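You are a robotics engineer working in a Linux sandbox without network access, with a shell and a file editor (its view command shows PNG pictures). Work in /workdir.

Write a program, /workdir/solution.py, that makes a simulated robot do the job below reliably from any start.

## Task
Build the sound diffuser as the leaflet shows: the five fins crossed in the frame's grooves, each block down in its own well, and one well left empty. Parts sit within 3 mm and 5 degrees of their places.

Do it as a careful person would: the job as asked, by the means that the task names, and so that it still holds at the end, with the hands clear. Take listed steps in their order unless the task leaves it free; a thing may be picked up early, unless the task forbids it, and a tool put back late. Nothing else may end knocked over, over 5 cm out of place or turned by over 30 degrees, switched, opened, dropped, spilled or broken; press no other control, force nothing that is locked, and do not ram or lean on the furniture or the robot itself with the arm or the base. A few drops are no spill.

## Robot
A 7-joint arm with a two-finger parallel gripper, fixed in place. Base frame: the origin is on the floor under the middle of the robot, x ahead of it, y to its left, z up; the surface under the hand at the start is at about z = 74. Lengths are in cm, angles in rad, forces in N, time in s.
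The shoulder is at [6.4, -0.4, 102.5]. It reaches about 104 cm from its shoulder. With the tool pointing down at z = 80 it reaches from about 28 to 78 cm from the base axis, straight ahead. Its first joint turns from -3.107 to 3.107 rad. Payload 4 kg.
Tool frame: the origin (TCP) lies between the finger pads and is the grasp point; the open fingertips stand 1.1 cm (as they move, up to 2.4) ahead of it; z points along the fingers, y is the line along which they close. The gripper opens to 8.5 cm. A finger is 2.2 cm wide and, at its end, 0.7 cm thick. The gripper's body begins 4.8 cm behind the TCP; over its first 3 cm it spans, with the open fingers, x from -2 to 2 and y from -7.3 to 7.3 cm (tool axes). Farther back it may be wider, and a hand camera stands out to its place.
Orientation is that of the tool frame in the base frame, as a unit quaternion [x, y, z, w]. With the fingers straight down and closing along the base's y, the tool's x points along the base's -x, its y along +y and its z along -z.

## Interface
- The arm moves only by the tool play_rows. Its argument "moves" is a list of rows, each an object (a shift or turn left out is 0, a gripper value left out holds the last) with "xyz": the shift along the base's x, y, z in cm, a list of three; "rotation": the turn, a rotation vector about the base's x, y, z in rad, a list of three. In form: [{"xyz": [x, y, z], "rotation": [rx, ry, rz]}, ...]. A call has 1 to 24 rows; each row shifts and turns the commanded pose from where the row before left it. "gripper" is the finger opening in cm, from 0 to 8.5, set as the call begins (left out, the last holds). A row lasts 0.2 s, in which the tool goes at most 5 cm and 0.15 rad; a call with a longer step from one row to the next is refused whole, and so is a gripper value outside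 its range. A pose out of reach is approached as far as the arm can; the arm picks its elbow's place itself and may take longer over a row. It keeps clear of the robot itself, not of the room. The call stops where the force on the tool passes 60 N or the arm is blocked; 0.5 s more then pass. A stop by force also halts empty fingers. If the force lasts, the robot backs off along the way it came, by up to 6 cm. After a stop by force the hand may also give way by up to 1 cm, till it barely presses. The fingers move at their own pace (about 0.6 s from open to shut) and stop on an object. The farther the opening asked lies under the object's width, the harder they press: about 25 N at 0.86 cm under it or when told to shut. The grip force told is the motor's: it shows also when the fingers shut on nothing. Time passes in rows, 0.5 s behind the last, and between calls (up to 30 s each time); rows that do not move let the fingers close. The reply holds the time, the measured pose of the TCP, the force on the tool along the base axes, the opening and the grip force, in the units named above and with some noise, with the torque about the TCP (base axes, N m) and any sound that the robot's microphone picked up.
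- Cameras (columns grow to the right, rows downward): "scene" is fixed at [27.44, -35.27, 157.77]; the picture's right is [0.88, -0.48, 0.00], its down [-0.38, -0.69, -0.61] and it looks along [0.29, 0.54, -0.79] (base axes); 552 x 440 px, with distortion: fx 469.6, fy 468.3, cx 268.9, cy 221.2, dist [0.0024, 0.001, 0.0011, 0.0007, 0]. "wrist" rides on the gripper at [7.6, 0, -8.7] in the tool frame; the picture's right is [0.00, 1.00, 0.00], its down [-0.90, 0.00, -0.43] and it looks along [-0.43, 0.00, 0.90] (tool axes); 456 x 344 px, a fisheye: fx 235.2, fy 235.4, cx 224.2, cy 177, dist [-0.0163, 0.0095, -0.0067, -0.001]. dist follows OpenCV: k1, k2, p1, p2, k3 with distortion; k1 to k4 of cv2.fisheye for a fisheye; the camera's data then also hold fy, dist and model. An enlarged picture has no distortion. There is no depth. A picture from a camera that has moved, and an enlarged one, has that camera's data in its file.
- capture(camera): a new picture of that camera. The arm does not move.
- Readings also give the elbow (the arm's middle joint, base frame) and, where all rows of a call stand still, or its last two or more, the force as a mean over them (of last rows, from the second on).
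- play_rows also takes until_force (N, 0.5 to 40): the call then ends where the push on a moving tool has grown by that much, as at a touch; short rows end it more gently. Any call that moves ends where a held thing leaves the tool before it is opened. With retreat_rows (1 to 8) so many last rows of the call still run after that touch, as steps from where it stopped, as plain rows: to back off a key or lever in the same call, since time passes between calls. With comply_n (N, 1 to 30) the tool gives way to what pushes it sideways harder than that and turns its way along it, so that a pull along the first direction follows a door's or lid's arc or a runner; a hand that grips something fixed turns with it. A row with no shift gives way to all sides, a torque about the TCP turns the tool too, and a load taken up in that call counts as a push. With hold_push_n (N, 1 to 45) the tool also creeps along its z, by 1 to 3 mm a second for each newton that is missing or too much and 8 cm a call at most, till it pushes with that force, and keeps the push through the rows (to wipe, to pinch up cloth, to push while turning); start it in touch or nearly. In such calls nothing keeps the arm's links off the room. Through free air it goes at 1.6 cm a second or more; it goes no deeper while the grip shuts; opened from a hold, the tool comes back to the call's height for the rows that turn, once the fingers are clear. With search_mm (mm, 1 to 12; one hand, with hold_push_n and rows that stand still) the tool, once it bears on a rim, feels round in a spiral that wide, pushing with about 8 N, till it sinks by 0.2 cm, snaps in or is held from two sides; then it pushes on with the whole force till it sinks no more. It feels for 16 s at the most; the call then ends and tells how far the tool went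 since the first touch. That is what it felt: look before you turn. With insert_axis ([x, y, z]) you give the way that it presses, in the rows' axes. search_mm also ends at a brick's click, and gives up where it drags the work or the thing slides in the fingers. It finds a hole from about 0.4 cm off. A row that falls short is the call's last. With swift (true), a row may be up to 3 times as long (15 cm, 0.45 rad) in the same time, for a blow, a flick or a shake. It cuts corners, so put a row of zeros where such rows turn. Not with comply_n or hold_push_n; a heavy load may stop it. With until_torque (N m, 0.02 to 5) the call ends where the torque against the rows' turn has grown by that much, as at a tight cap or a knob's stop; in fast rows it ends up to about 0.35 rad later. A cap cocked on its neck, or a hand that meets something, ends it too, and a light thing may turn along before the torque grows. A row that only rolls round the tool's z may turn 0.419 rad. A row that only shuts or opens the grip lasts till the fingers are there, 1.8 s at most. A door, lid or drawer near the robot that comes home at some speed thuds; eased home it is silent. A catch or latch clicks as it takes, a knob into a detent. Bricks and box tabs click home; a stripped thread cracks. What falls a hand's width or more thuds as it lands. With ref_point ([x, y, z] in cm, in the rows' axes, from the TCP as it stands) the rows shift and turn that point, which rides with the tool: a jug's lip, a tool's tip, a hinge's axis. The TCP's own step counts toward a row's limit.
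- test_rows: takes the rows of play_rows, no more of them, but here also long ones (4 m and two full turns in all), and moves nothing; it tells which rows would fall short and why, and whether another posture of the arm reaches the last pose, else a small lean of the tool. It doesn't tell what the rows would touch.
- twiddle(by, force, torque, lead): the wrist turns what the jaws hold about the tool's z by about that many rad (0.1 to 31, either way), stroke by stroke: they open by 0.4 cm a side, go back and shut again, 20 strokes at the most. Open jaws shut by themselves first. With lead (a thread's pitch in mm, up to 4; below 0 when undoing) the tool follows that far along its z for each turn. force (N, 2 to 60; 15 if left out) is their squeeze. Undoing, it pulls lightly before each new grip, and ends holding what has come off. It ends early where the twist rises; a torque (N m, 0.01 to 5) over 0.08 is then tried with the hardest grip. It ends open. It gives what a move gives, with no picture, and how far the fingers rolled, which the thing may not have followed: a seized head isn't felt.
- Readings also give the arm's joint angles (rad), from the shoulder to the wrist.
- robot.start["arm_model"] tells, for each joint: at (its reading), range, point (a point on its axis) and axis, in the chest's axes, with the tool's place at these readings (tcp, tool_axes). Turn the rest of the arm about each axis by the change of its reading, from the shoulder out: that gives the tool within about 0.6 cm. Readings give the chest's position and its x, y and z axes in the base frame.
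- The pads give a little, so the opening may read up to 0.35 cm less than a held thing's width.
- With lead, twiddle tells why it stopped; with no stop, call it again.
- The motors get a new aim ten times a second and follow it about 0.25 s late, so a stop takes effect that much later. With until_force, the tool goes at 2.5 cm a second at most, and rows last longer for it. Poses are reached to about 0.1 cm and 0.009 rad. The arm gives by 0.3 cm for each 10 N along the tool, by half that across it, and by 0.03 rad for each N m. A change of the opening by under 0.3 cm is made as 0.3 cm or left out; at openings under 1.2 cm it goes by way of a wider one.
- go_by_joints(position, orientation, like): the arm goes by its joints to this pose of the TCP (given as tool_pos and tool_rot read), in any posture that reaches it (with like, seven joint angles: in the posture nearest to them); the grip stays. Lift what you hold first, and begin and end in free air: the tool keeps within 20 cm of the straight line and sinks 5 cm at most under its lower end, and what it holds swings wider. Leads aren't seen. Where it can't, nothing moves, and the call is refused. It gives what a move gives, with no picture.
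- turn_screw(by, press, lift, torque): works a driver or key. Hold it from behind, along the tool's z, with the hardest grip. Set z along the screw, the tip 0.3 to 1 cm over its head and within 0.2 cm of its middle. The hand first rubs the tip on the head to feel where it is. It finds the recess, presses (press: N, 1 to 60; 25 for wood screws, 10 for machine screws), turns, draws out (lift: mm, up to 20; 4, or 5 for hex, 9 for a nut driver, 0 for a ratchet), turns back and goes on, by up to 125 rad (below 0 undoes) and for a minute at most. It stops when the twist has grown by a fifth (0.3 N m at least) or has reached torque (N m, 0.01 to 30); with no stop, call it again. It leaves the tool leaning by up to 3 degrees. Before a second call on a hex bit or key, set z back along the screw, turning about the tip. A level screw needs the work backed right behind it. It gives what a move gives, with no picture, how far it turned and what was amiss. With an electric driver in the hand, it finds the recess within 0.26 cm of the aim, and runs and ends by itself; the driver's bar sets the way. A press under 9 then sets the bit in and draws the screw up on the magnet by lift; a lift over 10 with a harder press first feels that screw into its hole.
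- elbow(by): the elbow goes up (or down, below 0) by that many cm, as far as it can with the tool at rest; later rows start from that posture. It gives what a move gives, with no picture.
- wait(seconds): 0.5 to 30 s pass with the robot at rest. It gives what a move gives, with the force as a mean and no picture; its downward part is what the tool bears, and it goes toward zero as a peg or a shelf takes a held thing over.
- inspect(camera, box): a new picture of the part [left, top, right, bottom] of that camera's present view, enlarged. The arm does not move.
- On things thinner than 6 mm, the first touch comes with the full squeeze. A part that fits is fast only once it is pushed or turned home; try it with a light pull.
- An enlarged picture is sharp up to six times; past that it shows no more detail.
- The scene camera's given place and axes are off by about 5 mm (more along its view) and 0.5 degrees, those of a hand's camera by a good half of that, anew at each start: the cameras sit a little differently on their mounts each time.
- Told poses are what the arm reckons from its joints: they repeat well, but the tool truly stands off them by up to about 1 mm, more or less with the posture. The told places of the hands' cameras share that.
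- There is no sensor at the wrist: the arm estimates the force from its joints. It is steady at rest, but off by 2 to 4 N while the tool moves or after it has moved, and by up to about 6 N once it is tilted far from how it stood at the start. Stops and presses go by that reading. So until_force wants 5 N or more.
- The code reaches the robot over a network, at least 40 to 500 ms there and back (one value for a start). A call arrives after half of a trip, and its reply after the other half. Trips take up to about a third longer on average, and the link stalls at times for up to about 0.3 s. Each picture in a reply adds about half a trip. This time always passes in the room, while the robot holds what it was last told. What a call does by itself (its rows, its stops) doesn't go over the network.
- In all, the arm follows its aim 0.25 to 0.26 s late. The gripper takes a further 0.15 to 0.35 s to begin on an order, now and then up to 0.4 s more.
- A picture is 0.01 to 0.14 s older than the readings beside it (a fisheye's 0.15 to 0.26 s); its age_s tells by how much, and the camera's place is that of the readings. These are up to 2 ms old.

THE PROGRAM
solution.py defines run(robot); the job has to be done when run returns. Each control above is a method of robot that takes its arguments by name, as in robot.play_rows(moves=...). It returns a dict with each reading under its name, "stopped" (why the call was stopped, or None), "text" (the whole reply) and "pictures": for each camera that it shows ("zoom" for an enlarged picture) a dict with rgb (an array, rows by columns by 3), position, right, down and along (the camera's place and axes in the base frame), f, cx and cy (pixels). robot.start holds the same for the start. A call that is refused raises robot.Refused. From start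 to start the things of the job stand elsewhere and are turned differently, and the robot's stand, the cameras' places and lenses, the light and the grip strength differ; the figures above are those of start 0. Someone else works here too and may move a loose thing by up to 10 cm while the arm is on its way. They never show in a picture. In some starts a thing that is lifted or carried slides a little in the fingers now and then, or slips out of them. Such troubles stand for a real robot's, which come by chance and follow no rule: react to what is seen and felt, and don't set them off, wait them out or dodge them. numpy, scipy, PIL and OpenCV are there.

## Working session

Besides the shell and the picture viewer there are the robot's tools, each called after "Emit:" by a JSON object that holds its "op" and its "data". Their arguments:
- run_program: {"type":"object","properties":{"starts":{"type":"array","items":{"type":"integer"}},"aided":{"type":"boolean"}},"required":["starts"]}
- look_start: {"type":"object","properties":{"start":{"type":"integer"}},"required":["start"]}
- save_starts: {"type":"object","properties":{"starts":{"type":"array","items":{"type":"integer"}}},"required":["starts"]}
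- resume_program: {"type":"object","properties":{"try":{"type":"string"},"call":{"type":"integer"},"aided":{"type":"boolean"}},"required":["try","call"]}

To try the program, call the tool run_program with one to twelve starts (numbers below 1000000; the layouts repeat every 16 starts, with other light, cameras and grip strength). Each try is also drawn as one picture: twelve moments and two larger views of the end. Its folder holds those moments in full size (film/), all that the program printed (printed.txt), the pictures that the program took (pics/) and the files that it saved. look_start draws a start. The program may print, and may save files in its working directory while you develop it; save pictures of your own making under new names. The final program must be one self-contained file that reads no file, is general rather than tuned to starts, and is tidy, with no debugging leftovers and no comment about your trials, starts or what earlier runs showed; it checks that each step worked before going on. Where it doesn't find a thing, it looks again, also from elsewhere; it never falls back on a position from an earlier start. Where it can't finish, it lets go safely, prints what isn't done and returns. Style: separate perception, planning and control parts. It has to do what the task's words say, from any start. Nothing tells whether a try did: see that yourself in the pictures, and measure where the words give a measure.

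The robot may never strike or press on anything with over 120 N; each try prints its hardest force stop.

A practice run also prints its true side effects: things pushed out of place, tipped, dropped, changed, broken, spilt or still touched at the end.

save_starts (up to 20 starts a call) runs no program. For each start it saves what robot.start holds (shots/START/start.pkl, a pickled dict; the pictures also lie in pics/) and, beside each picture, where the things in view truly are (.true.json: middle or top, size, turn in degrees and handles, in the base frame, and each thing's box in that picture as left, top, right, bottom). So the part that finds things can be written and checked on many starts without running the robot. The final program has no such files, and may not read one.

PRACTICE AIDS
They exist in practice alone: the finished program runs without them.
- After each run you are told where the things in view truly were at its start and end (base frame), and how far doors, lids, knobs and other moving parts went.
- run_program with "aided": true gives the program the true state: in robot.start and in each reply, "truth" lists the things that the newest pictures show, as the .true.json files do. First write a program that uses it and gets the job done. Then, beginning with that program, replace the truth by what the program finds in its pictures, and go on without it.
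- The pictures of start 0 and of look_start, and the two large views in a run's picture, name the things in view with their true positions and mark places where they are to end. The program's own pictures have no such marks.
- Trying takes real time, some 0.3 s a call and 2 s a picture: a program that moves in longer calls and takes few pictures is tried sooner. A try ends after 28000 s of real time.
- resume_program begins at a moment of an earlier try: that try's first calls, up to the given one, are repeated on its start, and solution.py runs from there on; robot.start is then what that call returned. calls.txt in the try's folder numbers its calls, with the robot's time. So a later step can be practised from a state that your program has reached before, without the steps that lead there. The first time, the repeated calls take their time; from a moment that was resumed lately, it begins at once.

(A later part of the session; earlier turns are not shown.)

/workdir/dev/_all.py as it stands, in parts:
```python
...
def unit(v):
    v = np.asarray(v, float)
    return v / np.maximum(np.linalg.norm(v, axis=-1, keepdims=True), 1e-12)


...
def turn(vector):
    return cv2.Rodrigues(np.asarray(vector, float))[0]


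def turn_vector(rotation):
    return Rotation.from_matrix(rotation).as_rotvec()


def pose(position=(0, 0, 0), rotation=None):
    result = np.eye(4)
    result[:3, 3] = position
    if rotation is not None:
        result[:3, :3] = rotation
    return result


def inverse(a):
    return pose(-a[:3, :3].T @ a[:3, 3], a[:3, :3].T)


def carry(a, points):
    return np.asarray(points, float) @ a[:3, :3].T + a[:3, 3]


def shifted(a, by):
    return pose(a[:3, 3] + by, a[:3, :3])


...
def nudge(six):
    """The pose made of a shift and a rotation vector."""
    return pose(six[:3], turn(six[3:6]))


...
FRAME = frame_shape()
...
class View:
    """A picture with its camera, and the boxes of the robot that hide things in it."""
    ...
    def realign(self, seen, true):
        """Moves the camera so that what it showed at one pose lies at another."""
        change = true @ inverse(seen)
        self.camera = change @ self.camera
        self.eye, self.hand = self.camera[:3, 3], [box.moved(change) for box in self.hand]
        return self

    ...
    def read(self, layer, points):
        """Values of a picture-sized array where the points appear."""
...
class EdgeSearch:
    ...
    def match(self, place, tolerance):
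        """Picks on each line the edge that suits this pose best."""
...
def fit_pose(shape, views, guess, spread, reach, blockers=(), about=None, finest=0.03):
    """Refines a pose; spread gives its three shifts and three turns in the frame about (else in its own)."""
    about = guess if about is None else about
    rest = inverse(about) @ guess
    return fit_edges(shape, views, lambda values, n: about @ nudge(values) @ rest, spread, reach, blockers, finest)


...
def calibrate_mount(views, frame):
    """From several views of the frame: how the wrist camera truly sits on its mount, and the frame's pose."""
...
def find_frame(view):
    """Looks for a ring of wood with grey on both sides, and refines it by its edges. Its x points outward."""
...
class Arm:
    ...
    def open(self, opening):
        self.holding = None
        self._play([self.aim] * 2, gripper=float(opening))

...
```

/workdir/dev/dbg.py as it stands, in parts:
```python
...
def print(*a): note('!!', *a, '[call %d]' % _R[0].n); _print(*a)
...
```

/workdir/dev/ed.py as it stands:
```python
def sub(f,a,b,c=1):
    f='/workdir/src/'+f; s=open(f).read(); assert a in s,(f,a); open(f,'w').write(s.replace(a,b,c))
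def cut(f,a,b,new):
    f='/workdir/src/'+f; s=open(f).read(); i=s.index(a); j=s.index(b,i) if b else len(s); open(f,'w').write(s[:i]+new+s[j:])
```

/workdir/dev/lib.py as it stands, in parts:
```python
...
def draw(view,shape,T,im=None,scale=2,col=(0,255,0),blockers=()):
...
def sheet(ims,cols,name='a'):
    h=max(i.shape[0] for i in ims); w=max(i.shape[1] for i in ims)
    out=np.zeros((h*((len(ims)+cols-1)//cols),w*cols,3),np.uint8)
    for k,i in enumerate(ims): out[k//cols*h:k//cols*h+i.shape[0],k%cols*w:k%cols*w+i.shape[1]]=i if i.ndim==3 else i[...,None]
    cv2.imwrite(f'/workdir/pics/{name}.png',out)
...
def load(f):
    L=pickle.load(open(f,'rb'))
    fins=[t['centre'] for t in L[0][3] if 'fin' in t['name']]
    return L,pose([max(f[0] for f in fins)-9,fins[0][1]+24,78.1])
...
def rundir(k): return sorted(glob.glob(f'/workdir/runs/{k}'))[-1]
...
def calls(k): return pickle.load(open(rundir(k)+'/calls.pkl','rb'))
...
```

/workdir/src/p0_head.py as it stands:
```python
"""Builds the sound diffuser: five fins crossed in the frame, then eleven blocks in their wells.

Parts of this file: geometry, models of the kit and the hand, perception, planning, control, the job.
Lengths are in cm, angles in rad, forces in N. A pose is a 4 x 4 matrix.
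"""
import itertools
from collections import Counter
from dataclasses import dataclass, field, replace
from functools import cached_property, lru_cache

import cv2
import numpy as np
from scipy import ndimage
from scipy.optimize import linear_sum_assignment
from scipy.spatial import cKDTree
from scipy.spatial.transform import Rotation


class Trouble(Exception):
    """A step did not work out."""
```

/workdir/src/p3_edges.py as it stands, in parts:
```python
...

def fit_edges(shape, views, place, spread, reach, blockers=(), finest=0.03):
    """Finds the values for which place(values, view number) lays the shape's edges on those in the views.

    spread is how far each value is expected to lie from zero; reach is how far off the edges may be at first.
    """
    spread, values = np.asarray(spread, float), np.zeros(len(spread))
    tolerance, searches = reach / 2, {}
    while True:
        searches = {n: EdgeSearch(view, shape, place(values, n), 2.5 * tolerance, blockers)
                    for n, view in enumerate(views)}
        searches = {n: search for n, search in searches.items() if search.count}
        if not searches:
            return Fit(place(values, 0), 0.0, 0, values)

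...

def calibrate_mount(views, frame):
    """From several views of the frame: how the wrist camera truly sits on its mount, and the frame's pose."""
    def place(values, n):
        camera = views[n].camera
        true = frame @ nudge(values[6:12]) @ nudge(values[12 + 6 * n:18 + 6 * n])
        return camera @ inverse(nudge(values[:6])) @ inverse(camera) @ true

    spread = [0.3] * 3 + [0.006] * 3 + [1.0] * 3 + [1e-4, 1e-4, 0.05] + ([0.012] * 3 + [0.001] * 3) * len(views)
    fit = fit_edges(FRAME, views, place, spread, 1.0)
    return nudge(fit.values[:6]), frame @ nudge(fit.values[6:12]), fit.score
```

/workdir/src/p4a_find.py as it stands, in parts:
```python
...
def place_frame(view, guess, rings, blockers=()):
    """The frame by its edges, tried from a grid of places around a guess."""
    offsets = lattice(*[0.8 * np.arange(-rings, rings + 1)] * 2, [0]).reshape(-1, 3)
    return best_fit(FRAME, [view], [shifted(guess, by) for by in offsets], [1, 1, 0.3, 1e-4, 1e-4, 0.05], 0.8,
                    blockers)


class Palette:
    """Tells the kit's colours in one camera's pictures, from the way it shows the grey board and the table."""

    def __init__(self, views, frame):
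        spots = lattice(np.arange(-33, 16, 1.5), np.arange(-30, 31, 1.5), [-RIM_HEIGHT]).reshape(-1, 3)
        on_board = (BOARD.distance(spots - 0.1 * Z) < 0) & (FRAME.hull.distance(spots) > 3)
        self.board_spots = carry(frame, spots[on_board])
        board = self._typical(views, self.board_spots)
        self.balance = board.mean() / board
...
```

```bash
cd /workdir; cat > dev/t40.py <<'E'
exec(open('/workdir/dev/lib.py').read())
import json,sys
def pic(f):
    d=json.load(open(f[:-4]+'.json')); d['rgb']=cv2.imread(f)[...,::-1]; return d
def inputs(run):
    fs=sorted(glob.glob(rundir(run)+'/pics/*.png'))
    scene=[f for f in fs if 'scene' in f][1]; wr=[f for f in fs if 'wrist' in f][1]; zs=[f for f in fs if 'zoom' in f][:5]
    def hv(f):
        d=pic(f); return View(d)
    return hv(scene),hv(wr),[hv(f) for f in zs]
if __name__=='__main__':
    s,w,z=inputs(sys.argv[1])
    a=find_frame(s); b=find_frame(w); print(a.pose[:3,3],a.score,b.pose[:3,3],b.score)
    m,F,sc=calibrate_mount(z,b.pose); print(m[:3,3],F[:3,3],sc)
    sheet([draw(s,FRAME,a.pose,scale=1),draw(w,FRAME,b.pose,scale=1)]+[draw(v.realign(pose(),pose()),FRAME,b.pose,scale=1) for v in z[:4]],3)
E
cat runs/020_start103/pics/008_zoom.json; python3 dev/t40.py 020_start103
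```

```text
{"position": [72.17, -5.75, 100.23], "right": [-0.0901, -0.9958, 0.0187], "down": [-0.8366, 0.086, 0.541], "along": [-0.5404, 0.0331, -0.8408], "f": 336.2, "cx": 245.5, "cy": 376.1, "age_s": 0.19}[65.391 -5.456 77.435] 0.7898932413842058 [66.178 -5.686 78.272] 0.7968793913892206
[-0.164 -0.533  0.95 ] [65.99  -5.722 76.987] 0.4849925869219091
```

View /workdir/pics/a.png

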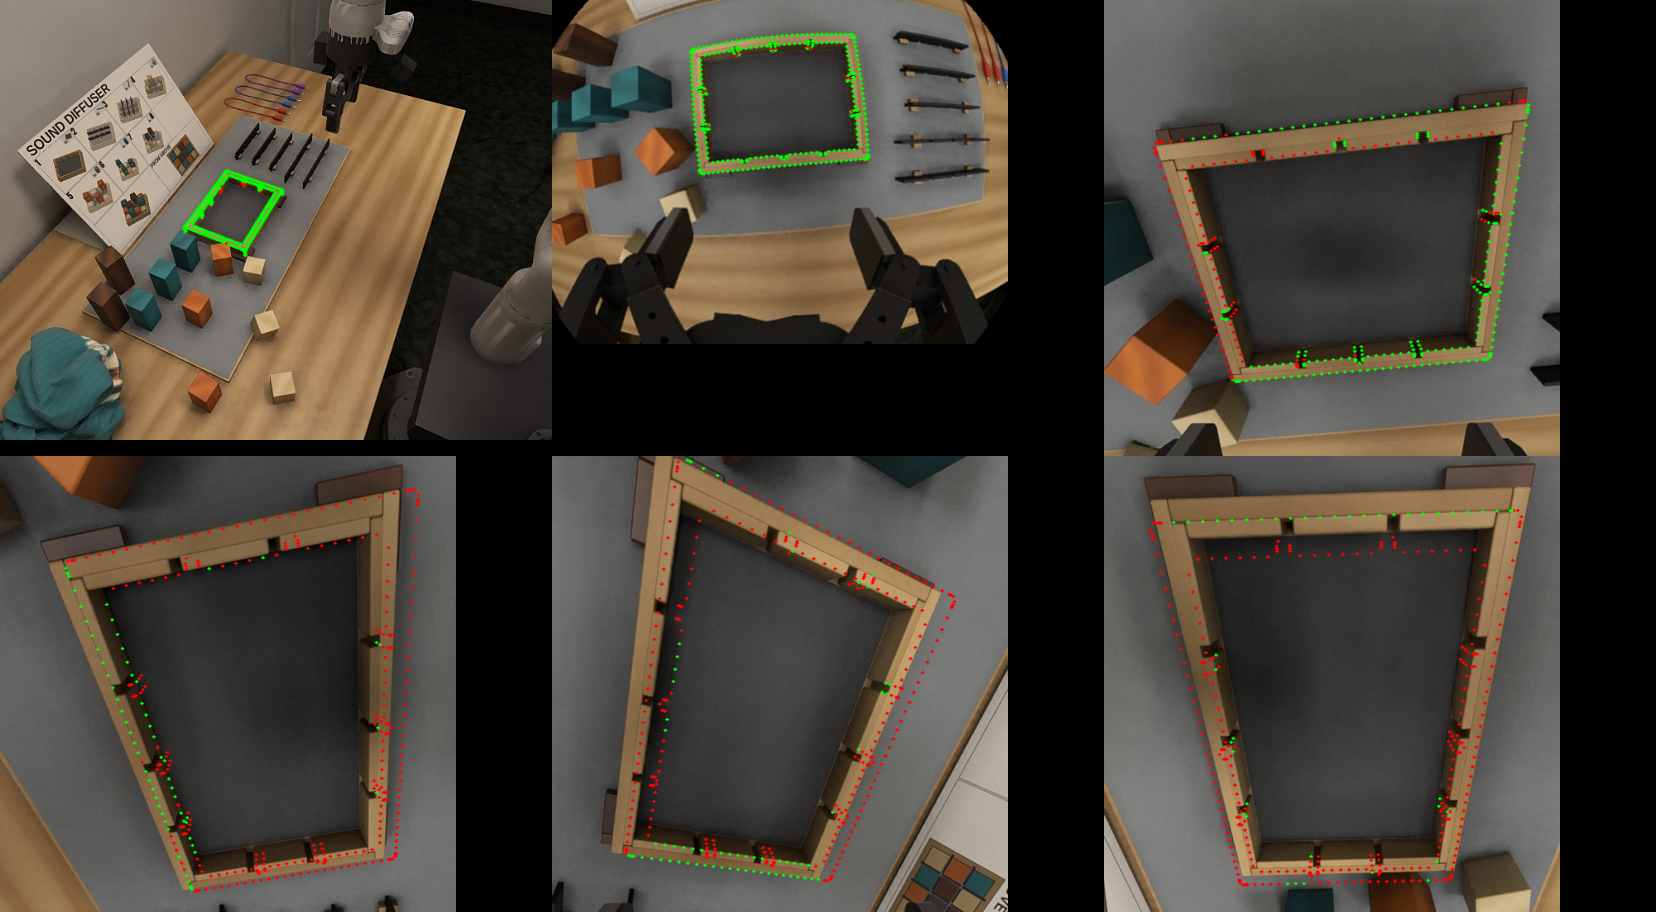

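```bash
cd /workdir; python3 - <<'E'
exec(open('dev/lib.py').read())
C=calls('020_start102')
for c in C:
    if 577<=c[0]<=593 or 299<=c[0]<=305:
        print(c[0],c[1],c[2],np.array(c[3]),'F',np.array(c[7]),'T',np.array(c[11]),'elbow',c[6])
E
grep -n "call 583" -B12 -A8 runs/020_start102/notes.txt | cut -c1-200; sed -n 577,592p runs/020_start102/calls.txt;  python3 - <<'E'
import pickle
d=pickle.load(open('/workdir/shots/0/start.pkl','rb'))
print([j['range'] for j in d['arm_model']['joints']] if 'joints' in d['arm_model'] else d['arm_model'])
E
```

```text
299 play_rows 8 [27.62 50.57 79.89] F [ 0.6 -1.1 -0.9] T [ 0.1  -0.04 -0.27] elbow [15.31, 39.69, 113.01]
300 play_rows 2 [27.62 50.55 79.88] F [ 0.5 -1.  -0.9] T [ 0.08 -0.05 -0.27] elbow [15.31, 39.69, 113.01]
301 play_rows 24 [27.61 50.47 91.07] F [ 0.5 -1.2 -0.2] T [ 0.17  0.08 -0.19] elbow [14.01, 38.4, 117.83]
302 play_rows 2 [27.63 50.45 91.02] F [-0.6 -0.6 -0.9] T [ 0.05  0.01 -0.07] elbow [14.01, 38.4, 117.7]
303 play_rows 7 [27.26 50.48 92.08] F [ 1.1 -1.1  0.6] T [ 0.19  0.12 -0.32] elbow [13.1, 38.1, 118.69]
304 play_rows 1 [27.26 50.47 92.21] F [ 0.6 -0.4  1. ] T [ 0.16  0.04 -0.28] elbow [13.2, 38.09, 118.7]
305 play_rows 24 [ 48.54  10.91 104.61] F [0.8 0.2 0.6] T [-0.06  0.19 -0.05] elbow [18.09, 7.42, 142.11]
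577 play_rows 5 [48.18 28.16 78.08] F [-2.1  3.3  2.3] T [-0.17 -0.37  0.19] elbow [39.81, 13.01, 123.91]
578 play_rows 4 [48.26 28.15 80.14] F [-1.2  0.5 -1.1] T [-0.11 -0.2  -0.09] elbow [39.2, 12.8, 125.0]
579 play_rows 24 [34.54 35.94 81.41] F [  2.2 -11.   26. ] T [ 0.   -0.07  0.59] elbow [7.7, 40.7, 113.11]
580 play_rows 1 [34.06 36.28 80.14] F [ 3.9 -8.1 25.3] T [-0.24 -0.17  0.26] elbow [7.62, 40.82, 112.61]
583 play_rows 2 [34.17 35.95 80.18] F [-1.3 -2.2  6.9] T [ 0.13 -0.14  0.35] elbow [7.59, 40.4, 114.11]
584 play_rows 4 [34.12 35.67 81.83] F [ 0.8 -3.6 -0.8] T [ 0.09  0.21 -0.03] elbow [7.59, 40.0, 115.61]
585 play_rows 24 [36.12 33.69 83.74] F [0.5 1.1 0. ] T [-0.04  0.08 -0.06] elbow [29.9, 18.59, 131.7]
586 play_rows 24 [38.3  31.57 83.74] F [-2.5  1.  -1.4] T [-0.03  0.    0.06] elbow [47.12, -8.61, 105.51]
587 play_rows 3 [38.27 31.52 81.69] F [-2.3  1.   0.7] T [-0.01 -0.24  0.16] elbow [47.2, -8.41, 104.3]
590 play_rows 2 [38.43 31.5  81.36] F [-2.   1.3 -1.2] T [-0.06 -0.02  0.22] elbow [47.29, -8.1, 103.5]
591 play_rows 10 [38.45 31.48 80.11] F [-2.1  1.9  1.9] T [-0.13 -0.2   0.32] elbow [47.31, -7.91, 102.69]
592 play_rows 1 [38.47 31.48 80.2 ] F [-2.7  2.   0.7] T [-0.14 -0.26  0.28] elbow [47.31, -8.0, 102.67]
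593 play_rows 2 [38.47 31.48 80.22] F [-2.4  1.8  1.2] T [-0.13 -0.24  0.27] elbow [47.31, -8.0, 102.67]
399-survey 11 7 clutter 42 spots 92
400-    teal [64.11 44.9  79.11] 0 0.45
401-    teal [64.01 37.38 79.11] 0 0.49
402-    teal [64.74 30.95 79.11] 0 0.4
403-    orange [47.26 28.1  76.76] 90 0.47
404-    orange [62.26 26.84 76.76] 90 0.42
405-    brown [71.64 37.42 80.11] 0 0.45
406-    brown [73.44 47.83 80.11] 0 0.42
407-orange block (1, 3) orange [47.26 28.1  76.76] pitch 68 at [-1.36  0.    0.87] cost 2.4 PARK [34.75 35.1  77.21]
408-      off aim [1.39 0.03] [ 1.54  1.31  0.47  1.09  0.38  1.67 -2.4 ]
409-    held [-0.85  0.04 -1.95] [ -0.48 -10.43  -0.59] 0.59 37 2
410-      off aim [1.07 0.02] [ 1.55  1.28  0.45  1.13  0.36  1.6  -2.41]
411:!! orange block (1, 3): the arm fell short: None [call 583]
412-    held [ 0.21 -0.04 -0.62] [-0.99 16.73 -0.83] 0.65 90 2
413-      stopped: stopped in row 7: the force on the tool changed by as much as was asked; the commanded pos [-2.1  1.9  1.9] [0.22 0.01]
414-    set down [ 0.16 -0.25 -0.5 ]
415-    sits orange block (1, 3) [-0.05  0.05  0.23] [-4.65  3.74 -4.23] 0.04 341 11
416-survey 11 7 clutter 42 spots 84
417-    teal [63.98 37.4  79.11] 0 0.48
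418-    teal [64.06 44.94 79.11] 0 0.48
419-    teal [64.75 30.95 79.11] 0 0.41
577 1279.4 s play_rows
578 1280.8 s play_rows
579 1286.2 s play_rows
580 1287.1 s play_rows
581 1287.2 s inspect
582 1287.4 s inspect
583 1289.7 s play_rows
584 1291.1 s play_rows
585 1296.6 s play_rows
586 1302.1 s play_rows
587 1303.3 s play_rows
588 1303.5 s inspect
589 1303.7 s inspect
590 1304.8 s play_rows
591 1306.9 s play_rows
592 1307.8 s play_rows
{'at': [0.75206, 0.26442, -0.05707, 1.52612, 0.01553, 1.35141, 2.33263], 'range': [[-3.05433, 3.05433], [-2.19911, 2.19911], [-3.05433, 3.05433], [0.03491, 2.53073], [-3.05433, 3.05433], [-2.04204, 2.04204], [-3.05433, 3.05433]], 'point': [[6.0, 0.0, -12.84], [6.37, -0.39, 0.0], [10.82, 2.9, 20.31], [14.37, 7.09, 40.62], [27.93, 22.27, 36.1], [35.05, 29.78, 33.8], [35.04, 29.79, 17.05]], 'axis': [[0.0, 0.0, 1.0], [-0.6831, 0.7303, 0.0], [-0.1908, -0.1785, -0.9653], [-0.7221, 0.6916, 0.0149], [-0.6728, -0.7072, 0.2175], [-0.7246, 0.6892, -0.0003], [-0.0003, 0.0, 1.0]], 'slides': [False, False, False, False, False, False, False], 'tcp': [35.05, 29.79, 2.85], 'tool_axes': [[-1.0, -0.0014, -0.0003], [-0.0014, 1.0, 0.0], [0.0003, 0.0, -1.0]]}
```

```bash
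cd /workdir; python3 - <<'E'
import glob,re,numpy as np
rows=[]
for d in sorted(glob.glob('runs/01[2-9]_*')+glob.glob('runs/02*')):
    try: L=open(d+'/notes.txt').read().split('\n')
    except: continue
    cur='';k=0
    for l in L:
        if re.match(r'\w+ (fin|block) \(.*pitch',l): cur=l; k=0
        m=re.match(r'\s+held \[(.*?)\] \[(.*?)\] (\S+)',l)
        if m:
            v=np.array(m[1].split(),float); r=np.array(m[2].split(),float); k+=1
            if np.linalg.norm(v)>0.55 or np.linalg.norm(r)>60: print(d[5:],k,v,r.round(),m[3],re.sub(r'\[.*?\]','',cur)[:70])
E
```

```text
012_start26 1 [-0.56 -0.    0.32] [-7.  3. -6.] 0.61 long fin (0,) long  pitch 0 at  cost 0.0  
012_start26 5 [ 0.71 -0.01  0.2 ] [  1. -13.  -2.] 0.71 long fin (0,) long  pitch 0 at  cost 0.0  
012_start26 6 [-0.63  0.01 -0.07] [-3.  7. -0.] 0.6 long fin (0,) long  pitch 0 at  cost 0.0  
012_start26 7 [ 0.57 -0.01  0.03] [2. 2. 3.] 0.62 long fin (0,) long  pitch 0 at  cost 0.0  
012_start26 7 [-0.43 -0.03 -0.37] [ 0. 66. -2.] 0.73 long fin (1,) long  pitch -10 at  cost 0.3  
012_start26 3 [-0.04 -0.03  0.1 ] [  -4. -137.   -2.] 0.63 short fin (0,) short  pitch 0 at  cost 0.0  
012_start26 6 [-0.04  0.    0.1 ] [   6. -145.    2.] 0.58 short fin (0,) short  pitch 0 at  cost 0.0  
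012_start26 9 [-0.05 -0.03  0.05] [ -0. -86.   2.] 0.59 short fin (0,) short  pitch 0 at  cost 0.0  
012_start26 12 [-0.   -0.08  0.05] [   1. -145.    6.] 0.61 short fin (0,) short  pitch 0 at  cost 0.0  
012_start26 15 [-0.02  0.    0.01] [  0. -62.   3.] 0.6 short fin (0,) short  pitch 0 at  cost 0.0  
012_start26 18 [-0.04  0.09 -0.02] [ -1. 113.  -8.] 0.64 short fin (0,) short  pitch 0 at  cost 0.0  
012_start26 21 [0.01 0.01 0.05] [   1. -155.    6.] 0.61 short fin (0,) short  pitch 0 at  cost 0.0  
013_start25 1 [-0.15  0.24 -1.85] [  45. -277.    1.] 0.77 orange block (0, 1) orange  pitch 0 at  cost 0.1  
013_start25 1 [-0.13  0.01 -1.85] [-5.  2. -4.] 0.71 teal block (1, 0) teal  pitch 15 at  cost 0.3  
014_start25 1 [-0.48  0.06 -1.65] [  3. 107.   1.] 0.6 short fin (0,) short  pitch 10 at  cost 0.5  
015_start1 3 [-0.01 -0.04  0.19] [ 2. 81.  0.] 0.6 long fin (0,) long  pitch -10 at  cost 0.6  
015_start1 6 [-0.06 -0.01  0.16] [ 0. 82. -0.] 0.66 long fin (0,) long  pitch -10 at  cost 0.6  
015_start1 9 [ 0.04 -0.04 -0.02] [ -2. 106.   3.] 0.64 long fin (0,) long  pitch -10 at  cost 0.6  
015_start1 12 [-0.04 -0.05  0.2 ] [ 2. 80. -1.] 0.61 long fin (0,) long  pitch -10 at  cost 0.6  
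015_start1 15 [-0.11  0.03  0.1 ] [-0. 81. -4.] 0.6 long fin (0,) long  pitch -10 at  cost 0.6  
015_start1 18 [-0.05 -0.01  0.1 ] [ 2. 80. -3.] 0.58 long fin (0,) long  pitch -10 at  cost 0.6  
016_start1 1 [-0.32  0.05 -1.21] [-5. 27. -0.] 0.66 long fin (0,) long  pitch 0 at  cost 0.4  
019_start16 1 [-0.09  0.04 -1.08] [10.  3. -4.] 0.69 short fin (0,) short  pitch 0 at  cost 0.4  
019_start16 3 [ 0.02 -0.03 -0.38] [ -1. -74.   8.] 0.7 short fin (2,) short  pitch 0 at  cost 2.9  
019_start8 1 [ 0.    0.08 -1.24] [ 1. 33. -1.] 0.6 long fin (0,) long  pitch 0 at  cost 0.4  
020_start102 1 [-0.24 -0.03 -1.88] [ -8.  -2. -11.] 0.76 orange block (0, 1) orange  pitch 0 at  cost 0.0  
020_start102 1 [-0.85  0.04 -1.95] [ -0. -10.  -1.] 0.59 orange block (1, 3) orange  pitch 68 at  cost 2.4 PARK 
020_start102 2 [ 0.21 -0.04 -0.62] [-1. 17. -1.] 0.65 orange block (1, 3) orange  pitch 68 at  cost 2.4 PARK 
020_start104 1 [-0.12  0.06 -1.6 ] [ 1. 88.  6.] 0.58 long fin (1,) long  pitch 0 at  cost 0.4  
020_start106 1 [ 0.17 -0.   -0.69] [-2.  5. -1.] 0.62 short fin (0,) short  pitch 0 at  cost 0.4  
020_start106 1 [-0.05 -0.02  0.33] [-6. 81. -7.] 0.84 brown block (2, 1) brown  pitch -75 at  cost 2.7 PARK 
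020_start110 3 [ 0.01  0.04 -0.58] [ 4. -3. -4.] 0.68 orange block (1, 3) orange  pitch 0 at  cost 0.0  
020_start111 1 [-0.12  0.01 -1.28] [10. 18.  2.] 0.59 long fin (0,) long  pitch 0 at  cost 0.4  
020_start111 1 [ 0.05  0.07 -1.81] [19.  4. -6.] 0.71 teal block (0, 2) teal  pitch 7 at  cost 0.2  
```

```bash
cd /workdir; python3 - <<'E'
exec(open('dev/ed.py').read())
# calibration
sub('p0_head.py','from scipy.optimize import linear_sum_assignment','from scipy.optimize import least_squares, linear_sum_assignment')
sub('p3_edges.py','''def fit_edges(shape, views, place, spread, reach, blockers=(), finest=0.03):''','''def fit_edges(shape, views, place, spread, reach, blockers=(), finest=0.03, start=0.0):''')
sub('p3_edges.py','''    spread is how far each value is expected to lie from zero; reach is how far off the edges may be at first.''','''    spread is how far each value is expected to lie from zero; reach is how far off the edges may be at the start.''')
sub('p3_edges.py','np.asarray(spread, float), np.zeros(len(spread))','np.asarray(spread, float), np.zeros(len(spread)) + start')
cut('p3_edges.py','def calibrate_mount',None,'')
s=open('src/p3_edges.py').read().rstrip('\n')+'\n\n\n'; open('src/p3_edges.py','w').write(s)
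sub('p4a_find.py','class Palette:','''def calibrate_mount(views, frame):
    """From several views of the frame: how the wrist camera truly sits on its mount, and the frame's pose."""
    def place(values, n):
        camera = views[n].camera
        true = frame @ nudge(values[6:12]) @ nudge(values[12 + 6 * n:18 + 6 * n])
        return camera @ inverse(nudge(values[:6])) @ inverse(camera) @ true

    def disagreement(values):
        misses = [carry(place(values, n), corners) - carry(fit.pose, corners) for n, fit in enumerate(singly)]
        return np.concatenate([np.ravel(misses) / 0.2, values / spread])

    spread = [0.3] * 3 + [0.006] * 3 + [1.0] * 3 + [1e-4, 1e-4, 0.05] + ([0.012] * 3 + [0.001] * 3) * len(views)
    singly, corners = [place_frame(view, frame, 2) for view in views], FRAME.hull.corners()[1::2]
    start = least_squares(disagreement, np.zeros(len(spread)), x_scale=spread, loss="soft_l1").x
    fit = fit_edges(FRAME, views, place, spread, 0.6, start=start)
    return nudge(fit.values[:6]), frame @ nudge(fit.values[6:12]), fit.score


class Palette:''')
E
cat > dev/t41.py <<'E'
exec(open('/workdir/dev/t40.py').read().split("if __name__")[0])
rng=np.random.default_rng(int(sys.argv[1]))
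for d in sum((sorted(glob.glob('/workdir/runs/'+k)) for k in sys.argv[2:]),[]):
    run=os.path.basename(d); s,w,z=inputs(run); t=time.time()
    b=find_frame(w); m,F,sc=calibrate_mount(z,b.pose); out=f"{run} {m[:3,3]} {turn_vector(m[:3,:3])*1000} {F[:3,3]} {sc:.2f} t{time.time()-t:.0f}"
    # with a badly placed camera
    e=nudge(np.r_[unit(rng.normal(size=3))*0.9,rng.normal(size=3)*0.008])
    for v in [w]+z:
        v.camera=v.camera@m@e; v.eye=v.camera[:3,3]
    b=find_frame(w); m2,F2,sc2=calibrate_mount(z,b.pose); print(out,'|',F2[:3,3]-F[:3,3],f"{sc2:.2f} {b.score:.2f}")
E
(python3 dev/t41.py 0 '020*' > /tmp/o1 &  python3 dev/t41.py 1 '019*' '01[78]*' > /tmp/o2; wait); cat /tmp/o1 /tmp/o2; grep -h "^frame" runs/020*/notes.txt; grep -h "^scene" runs/0[12]*/notes.txt | sort -k5 | awk '{print}' | tr '\n' ';' | cut -c1-3000
```

```text
020_start100 [-0.104  0.151 -0.154] [2.96  6.527 4.487] [60.681 14.014 78.162] 0.82 t9 | [ 0.001  0.003 -0.057] 0.82 0.81
020_start101 [0.22  0.008 0.381] [ 1.657 -0.342  1.461] [60.708 14.035 78.273] 0.85 t8 | [-0.005 -0.002  0.053] 0.85 0.82
020_start102 [-0.037  0.191 -0.38 ] [-3.859  0.404  1.999] [60.703 14.007 78.211] 0.74 t8 | [-0.004 -0.004  0.09 ] 0.74 0.73
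020_start103 [0.286 0.316 0.184] [-0.627 -0.148  2.159] [65.668 -6.008 78.142] 0.81 t8 | [-0.006  0.001  0.039] 0.81 0.79
020_start104 [0.038 0.035 0.205] [-2.731  1.538 -4.281] [65.652 -1.049 78.236] 0.73 t9 | [-0.002 -0.     0.02 ] 0.73 0.72
020_start105 [0.082 0.397 0.231] [-1.464  0.886  3.003] [ 60.731 -26.07   78.205] 0.84 t9 | [ 0.001  0.    -0.005] 0.84 0.83
020_start106 [-0.01   0.151 -0.479] [-3.46  -1.999  3.674] [60.754 14.042 78.249] 0.72 t7 | [-0.006  0.005  0.044] 0.72 0.72
020_start107 [ 0.061  0.064 -0.186] [ 1.374  2.922 -4.937] [60.551  4.022 78.196] 0.82 t8 | [-0.002 -0.001  0.02 ] 0.82 0.79
020_start108 [ 0.118  0.08  -0.544] [-2.078 -4.445  5.447] [65.778 -6.048 78.26 ] 0.81 t9 | [-0.006 -0.     0.045] 0.81 0.79
020_start109 [ 0.095  0.161 -0.591] [0.05  0.237 2.367] [60.652 13.997 78.053] 0.80 t7 | [-0.003 -0.002  0.067] 0.80 0.78
020_start110 [-0.128  0.129 -0.402] [3.069 0.944 2.047] [60.654 14.042 78.221] 0.83 t8 | [ 0.003  0.002 -0.062] 0.83 0.81
020_start111 [0.048 0.273 0.29 ] [-0.937  2.565  0.257] [ 60.665 -16.114  78.288] 0.77 t7 | [-0.001  0.002  0.005] 0.77 0.75
019_start15 [-0.207 -0.367 -0.054] [-5.345 -1.053  0.799] [ 60.721 -16.014  78.197] 0.72 t8 | [-0.    -0.     0.002] 0.72 0.73
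019_start16 [-0.032  0.25  -0.753] [-1.005 -2.217  1.524] [60.72  14.002 78.129] 0.83 t10 | [-0.005 -0.002  0.115] 0.83 0.82
019_start2 [-0.17   0.105 -0.402] [ 1.354  4.387 -0.487] [ 65.593 -15.932  78.262] 0.84 t7 | [-0.002 -0.002  0.029] 0.84 0.82
019_start27 [-0.06   0.312 -0.381] [-0.716 -1.921  6.29 ] [60.74   4.045 78.292] 0.85 t9 | [-0.001 -0.     0.017] 0.84 0.81
019_start29 [-0.159 -0.039 -0.684] [-3.431  0.679  5.139] [60.663 14.035 78.209] 0.81 t8 | [-0.001 -0.001  0.032] 0.80 0.79
019_start7 [ 0.018 -0.107 -0.686] [-3.828  0.416  5.135] [65.673 -5.959 78.296] 0.83 t8 | [-0.003 -0.001  0.023] 0.82 0.79
019_start8 [-0.115  0.145 -0.335] [-1.694 -7.483  3.922] [65.72  -0.929 78.157] 0.77 t8 | [ 0.002  0.002 -0.012] 0.77 0.75
019_start9 [ 0.079 -0.079 -0.046] [-2.755  0.302 -0.135] [ 60.649 -26.053  78.275] 0.80 t7 | [ 0.003  0.001 -0.026] 0.80 0.79
017_start0 [ 0.008  0.328 -0.074] [ 5.799 -0.029  2.998] [60.713 14.022 78.306] 0.81 t9 | [-0.001 -0.002  0.048] 0.81 0.79
017_start11 [-0.207  0.093  0.013] [-0.138 -1.789 -1.203] [60.681  4.066 78.183] 0.71 t8 | [ 0.004  0.003 -0.038] 0.71 0.70
017_start14 [-0.094  0.181 -0.233] [-1.611 -1.809  2.113] [60.716 14.011 78.362] 0.81 t7 | [-0.006 -0.005  0.132] 0.81 0.81
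017_start6 [0.153 0.345 0.016] [-4.057  1.517 -0.695] [60.77  14.125 78.36 ] 0.79 t8 | [-0.001 -0.007  0.102] 0.79 0.78
018_start11 [-0.208  0.095  0.018] [ 0.034 -2.045 -0.51 ] [60.682  4.063 78.179] 0.71 t5 | [-0.002 -0.001  0.013] 0.71 0.70
018_start14 [-0.078  0.17  -0.217] [-1.787 -2.731  3.219] [60.716 14.01  78.338] 0.81 t4 | [ 0.002  0.003 -0.058] 0.81 0.79
018_start3 [-0.085 -0.174  0.14 ] [-1.133 -4.81  -0.236] [60.662 -0.984 78.258] 0.80 t5 | [-0.002 -0.001  0.025] 0.80 0.78
018_start6 [0.162 0.35  0.015] [-4.16   1.146 -0.31 ] [60.77  14.126 78.359] 0.79 t7 | [ 0.009 -0.007 -0.006] 0.79 0.78
frame [60.68 14.01 78.16] 0.82 5 mount [-0.1   0.15 -0.15]
frame [60.71 14.03 78.27] 0.85 5 mount [0.22 0.01 0.38]
frame [60.7  14.01 78.21] 0.74 5 mount [-0.04  0.19 -0.38]
frame [65.99 -5.72 76.99] 0.48 5 mount [-0.16 -0.53  0.95]
frame [65.65 -1.05 78.24] 0.72 5 mount [0.04 0.04 0.21]
frame [ 60.73 -26.07  78.2 ] 0.84 5 mount [0.08 0.4  0.23]
frame [60.75 14.04 78.25] 0.72 5 mount [-0.01  0.15 -0.48]
frame [60.55  4.02 78.2 ] 0.82 5 mount [ 0.06  0.06 -0.19]
frame [65.78 -6.05 78.26] 0.81 5 mount [ 0.12  0.08 -0.54]
frame [60.65 14.   78.05] 0.8 5 mount [ 0.09  0.16 -0.59]
frame [60.65 14.04 78.22] 0.83 5 mount [-0.13  0.13 -0.4 ]
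frame [ 60.67 -16.11  78.29] 0.77 5 mount [0.05 0.27 0.29]
scene [ 0.73  1.1  -0.16] 0.83 343;scene [ 0.98  0.1  -0.28] 0.83 343;scene [ 0.42 -0.9  -0.46] 0.8 343;scene [ 0.19 -0.5  -0.89] 0.78 303;scene [ 0.41 -1.86  0.3 ] 0.67 176;scene [ 0.4  -2.39 -0.11] 0.77 99;scene [ 0.1  -1.92 -0.15] 0.4 343;scene [ 0.1  -1.93 -0.16] 0.41 343;scene [ 0.11 -1.94 -0.18] 0.41 343;scene [ 0.75  1.12 -0.21] 0.83 343;scene [ 1.18  0.82 -0.22] 0.84 343;scene [ 0.81  1.12 -0.3 ] 0.82 343;scene [ 1.31  0.68 -0.31] 0.85 343;scene [ 1.36 -1.44 -0.37] 0.82 306;scene [ 0.51 -0.11 -0.37] 0.83 343;scene [ 1.36 -1.44 -0.38] 0.82 309;scene [ 0.37 -0.63 -0.39] 0.82 348;scene [ 0.51 -0.11 -0.41] 0.83 343;scene [ 0.52 -0.14 -0.43] 0.81 287;scene [ 0.63  0.87 -0.47] 0.82 343;scene [ 0.52 -0.12 -0.53] 0.81 287;scene [ 0.79 -0.14 -0.69] 0.79 346;scene [ 0.34 -1.94 -0.74] 0.85 110;scene [ 0.95 -0.58 -0.88] 0.83 270;scene [ 0.19 -0.51 -0.92] 0.77 302;scene [ 0.58  0.32 -0.94] 0.82 343;scene [ 0.12  1.13 -0.94] 0.84 343;scene [ 0.97 -0.58 -0.95] 0.83 276;scene [ 0.66 -0.81 -1.11] 0.77 343;scene [ 0.9   0.65 -1.15] 0.82 342;scene [ 0.14  0.71 -1.16] 0.86 343;scene [ 0.14  0.71 -1.17] 0.86 343;scene [ 0.15  0.71 -1.17] 0.86 343;scene [ 1.07 -1.86 -1.18] 0.81 173;scene [ 0.31 -0.14 -1.21] 0.78 342;scene [ 0.29  0.16 -1.35] 0.84 343;scene [ 0.13 -1.12 -1.47] 0.81 101;scene [ 1.45 -1.38 -1.48] 0.69 147;scene [ 0.87 -0.88 -1.56] 0.82 184;scene [ 0.88 -0.89 -1.57] 0.82 184;scene [ 0.06 -0.59 -1.83] 0.82 160;scene [ 0.08 -0.61 -1.85] 0.82 158;scene [ 0.09 -0.62 -1.9 ] 0.82 159;scene [-0.2  -0.35 -0.17] 0.78 343;scene [-0.02 -0.05 -1.53] 0.81 173;scene [-0.57  1.43  0.17] 0.81 345;scene [-0.57  1.44  0.13] 0.81 345;scene [-0.57  1.44  0.14] 0.81 345;scene [-0.83 -1.92 -1.27] 0.82 197;scene [-0.13 -0.59 -1.27] 0.82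 291;scene [-1.05  0.06 -0.95] 0.86 343;
```

```bash
cd /workdir; grep -H "^scene.* 0.4[01]* 343" runs/0[12]*/notes.txt; cat > dev/t42.py <<'E'
exec(open('/workdir/dev/t40.py').read().split("if __name__")[0])
# scene calibration against a badly placed scene camera
rng=np.random.default_rng(int(sys.argv[1]))
for d in sum((sorted(glob.glob('/workdir/runs/'+k)) for k in sys.argv[2:]),[]):
    fs=[f for f in sorted(glob.glob(d+'/pics/*zoom.png')) if json.load(open(f[:-4]+'.json'))['position'][2]>140]
    if not fs: continue
    v=View(pic(fs[0])); L=open(d+'/notes.txt').read().split('\n')
    p=np.array(L[0].split('[')[1].split(']')[0].split(),float); F=pose(p)
    f0=fit_pose(FRAME,[v],place_frame(v,F,3).pose,[1,1,1,.01,.01,.02],.5); out=[]
    for k in range(4):
        G=shifted(f0.pose,unit(rng.normal(size=3))*3.0); G=pose(G[:3,3],turn(rng.normal()*0.015*Z))
        f=fit_pose(FRAME,[v],place_frame(v,G,3).pose,[1,1,1,.01,.01,.02],.5); out.append(f"{f.score:.2f} {np.linalg.norm(f.pose[:3,3]-f0.pose[:3,3]):.1f}")
    print(os.path.basename(d),f0.pose[:3,3]-p,round(f0.score,2),out)
E
(python3 dev/t42.py 0 '020*' > /tmp/o1 &  python3 dev/t42.py 1 '019*' '012*' > /tmp/o2; wait); cat /tmp/o1 /tmp/o2
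```

```text
runs/012_start26/notes.txt:scene [ 0.11 -1.94 -0.18] 0.41 343
runs/012_start26/notes.txt:scene [ 0.1  -1.92 -0.15] 0.4 343
runs/012_start26/notes.txt:scene [ 0.1  -1.93 -0.16] 0.41 343
020_start100 [ 0.292  0.163 -1.349] 0.84 ['0.84 0.0', '0.84 0.0', '0.48 3.5', '0.38 1.1']
020_start101 [ 1.306  0.689 -0.31 ] 0.85 ['0.85 0.0', '0.85 0.0', '0.85 0.0', '0.85 0.0']
020_start102 [-0.122 -0.603 -1.274] 0.8 ['0.80 0.0', '0.80 0.0', '0.80 0.0', '0.80 0.0']
020_start104 [ 0.631 -2.629 -0.352] 0.41 ['0.41 0.0', '0.23 3.2', '0.24 2.8', '0.21 3.0']
020_start105 [ 0.416 -1.874  0.298] 0.6 ['0.41 4.5', '0.60 0.0', '0.41 4.5', '0.60 0.0']
020_start106 [ 1.042 -1.824 -1.135] 0.6 ['0.60 0.0', '0.60 0.0', '0.60 0.0', '0.60 0.0']
020_start107 [ 0.813  1.117 -0.301] 0.82 ['0.36 1.9', '0.82 0.0', '0.53 1.7', '0.43 1.1']
020_start108 [ 0.249 -1.277 -1.591] 0.4 ['0.40 0.6', '0.40 0.3', '0.40 0.4', '0.40 0.6']
020_start109 [ 0.978  0.094 -0.282] 0.83 ['0.50 5.0', '0.83 0.0', '0.83 0.0', '0.83 0.0']
020_start110 [ 0.671 -0.809 -1.112] 0.77 ['0.77 0.0', '0.77 0.0', '0.77 0.0', '0.45 4.0']
020_start111 [ 0.115  1.129 -0.946] 0.84 ['0.84 0.0', '0.84 0.0', '0.84 0.0', '0.84 0.0']
019_start15 [ 0.148  0.707 -1.175] 0.86 ['0.86 0.0', '0.86 0.0', '0.86 0.0', '0.44 1.7']
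019_start16 [ 0.629  0.869 -0.477] 0.82 ['0.41 4.1', '0.82 0.0', '0.82 0.0', '0.39 3.3']
019_start2 [ 0.354 -1.97  -0.766] 0.72 ['0.72 0.0', '0.72 0.0', '0.72 0.0', '0.72 0.0']
019_start27 [-0.015 -0.052 -1.531] 0.61 ['0.61 0.0', '0.36 3.0', '0.61 0.0', '0.47 1.5']
019_start29 [ 1.185  0.816 -0.221] 0.84 ['0.84 0.0', '0.84 0.0', '0.84 0.0', '0.84 0.0']
019_start7 [-0.57   1.437  0.122] 0.81 ['0.81 0.0', '0.81 0.0', '0.81 0.0', '0.81 0.0']
019_start8 [-0.871 -1.849 -1.193] 0.62 ['0.62 0.1', '0.62 0.0', '0.61 0.0', '0.62 0.0']
012_start18 [ 0.578  0.321 -0.939] 0.82 ['0.82 0.0', '0.47 6.9', '0.82 0.0', '0.82 0.0']
012_start19 [ 0.788 -0.138 -0.69 ] 0.79 ['0.79 0.0', '0.79 0.0', '0.79 0.0', '0.79 0.0']
012_start24 [ 0.376 -0.632 -0.39 ] 0.82 ['0.82 0.0', '0.82 0.0', '0.82 0.0', '0.82 0.0']
012_start26 [ 0.164 -0.876 -0.305] 0.78 ['0.78 0.0', '0.78 0.0', '0.42 1.1', '0.44 4.2']
```

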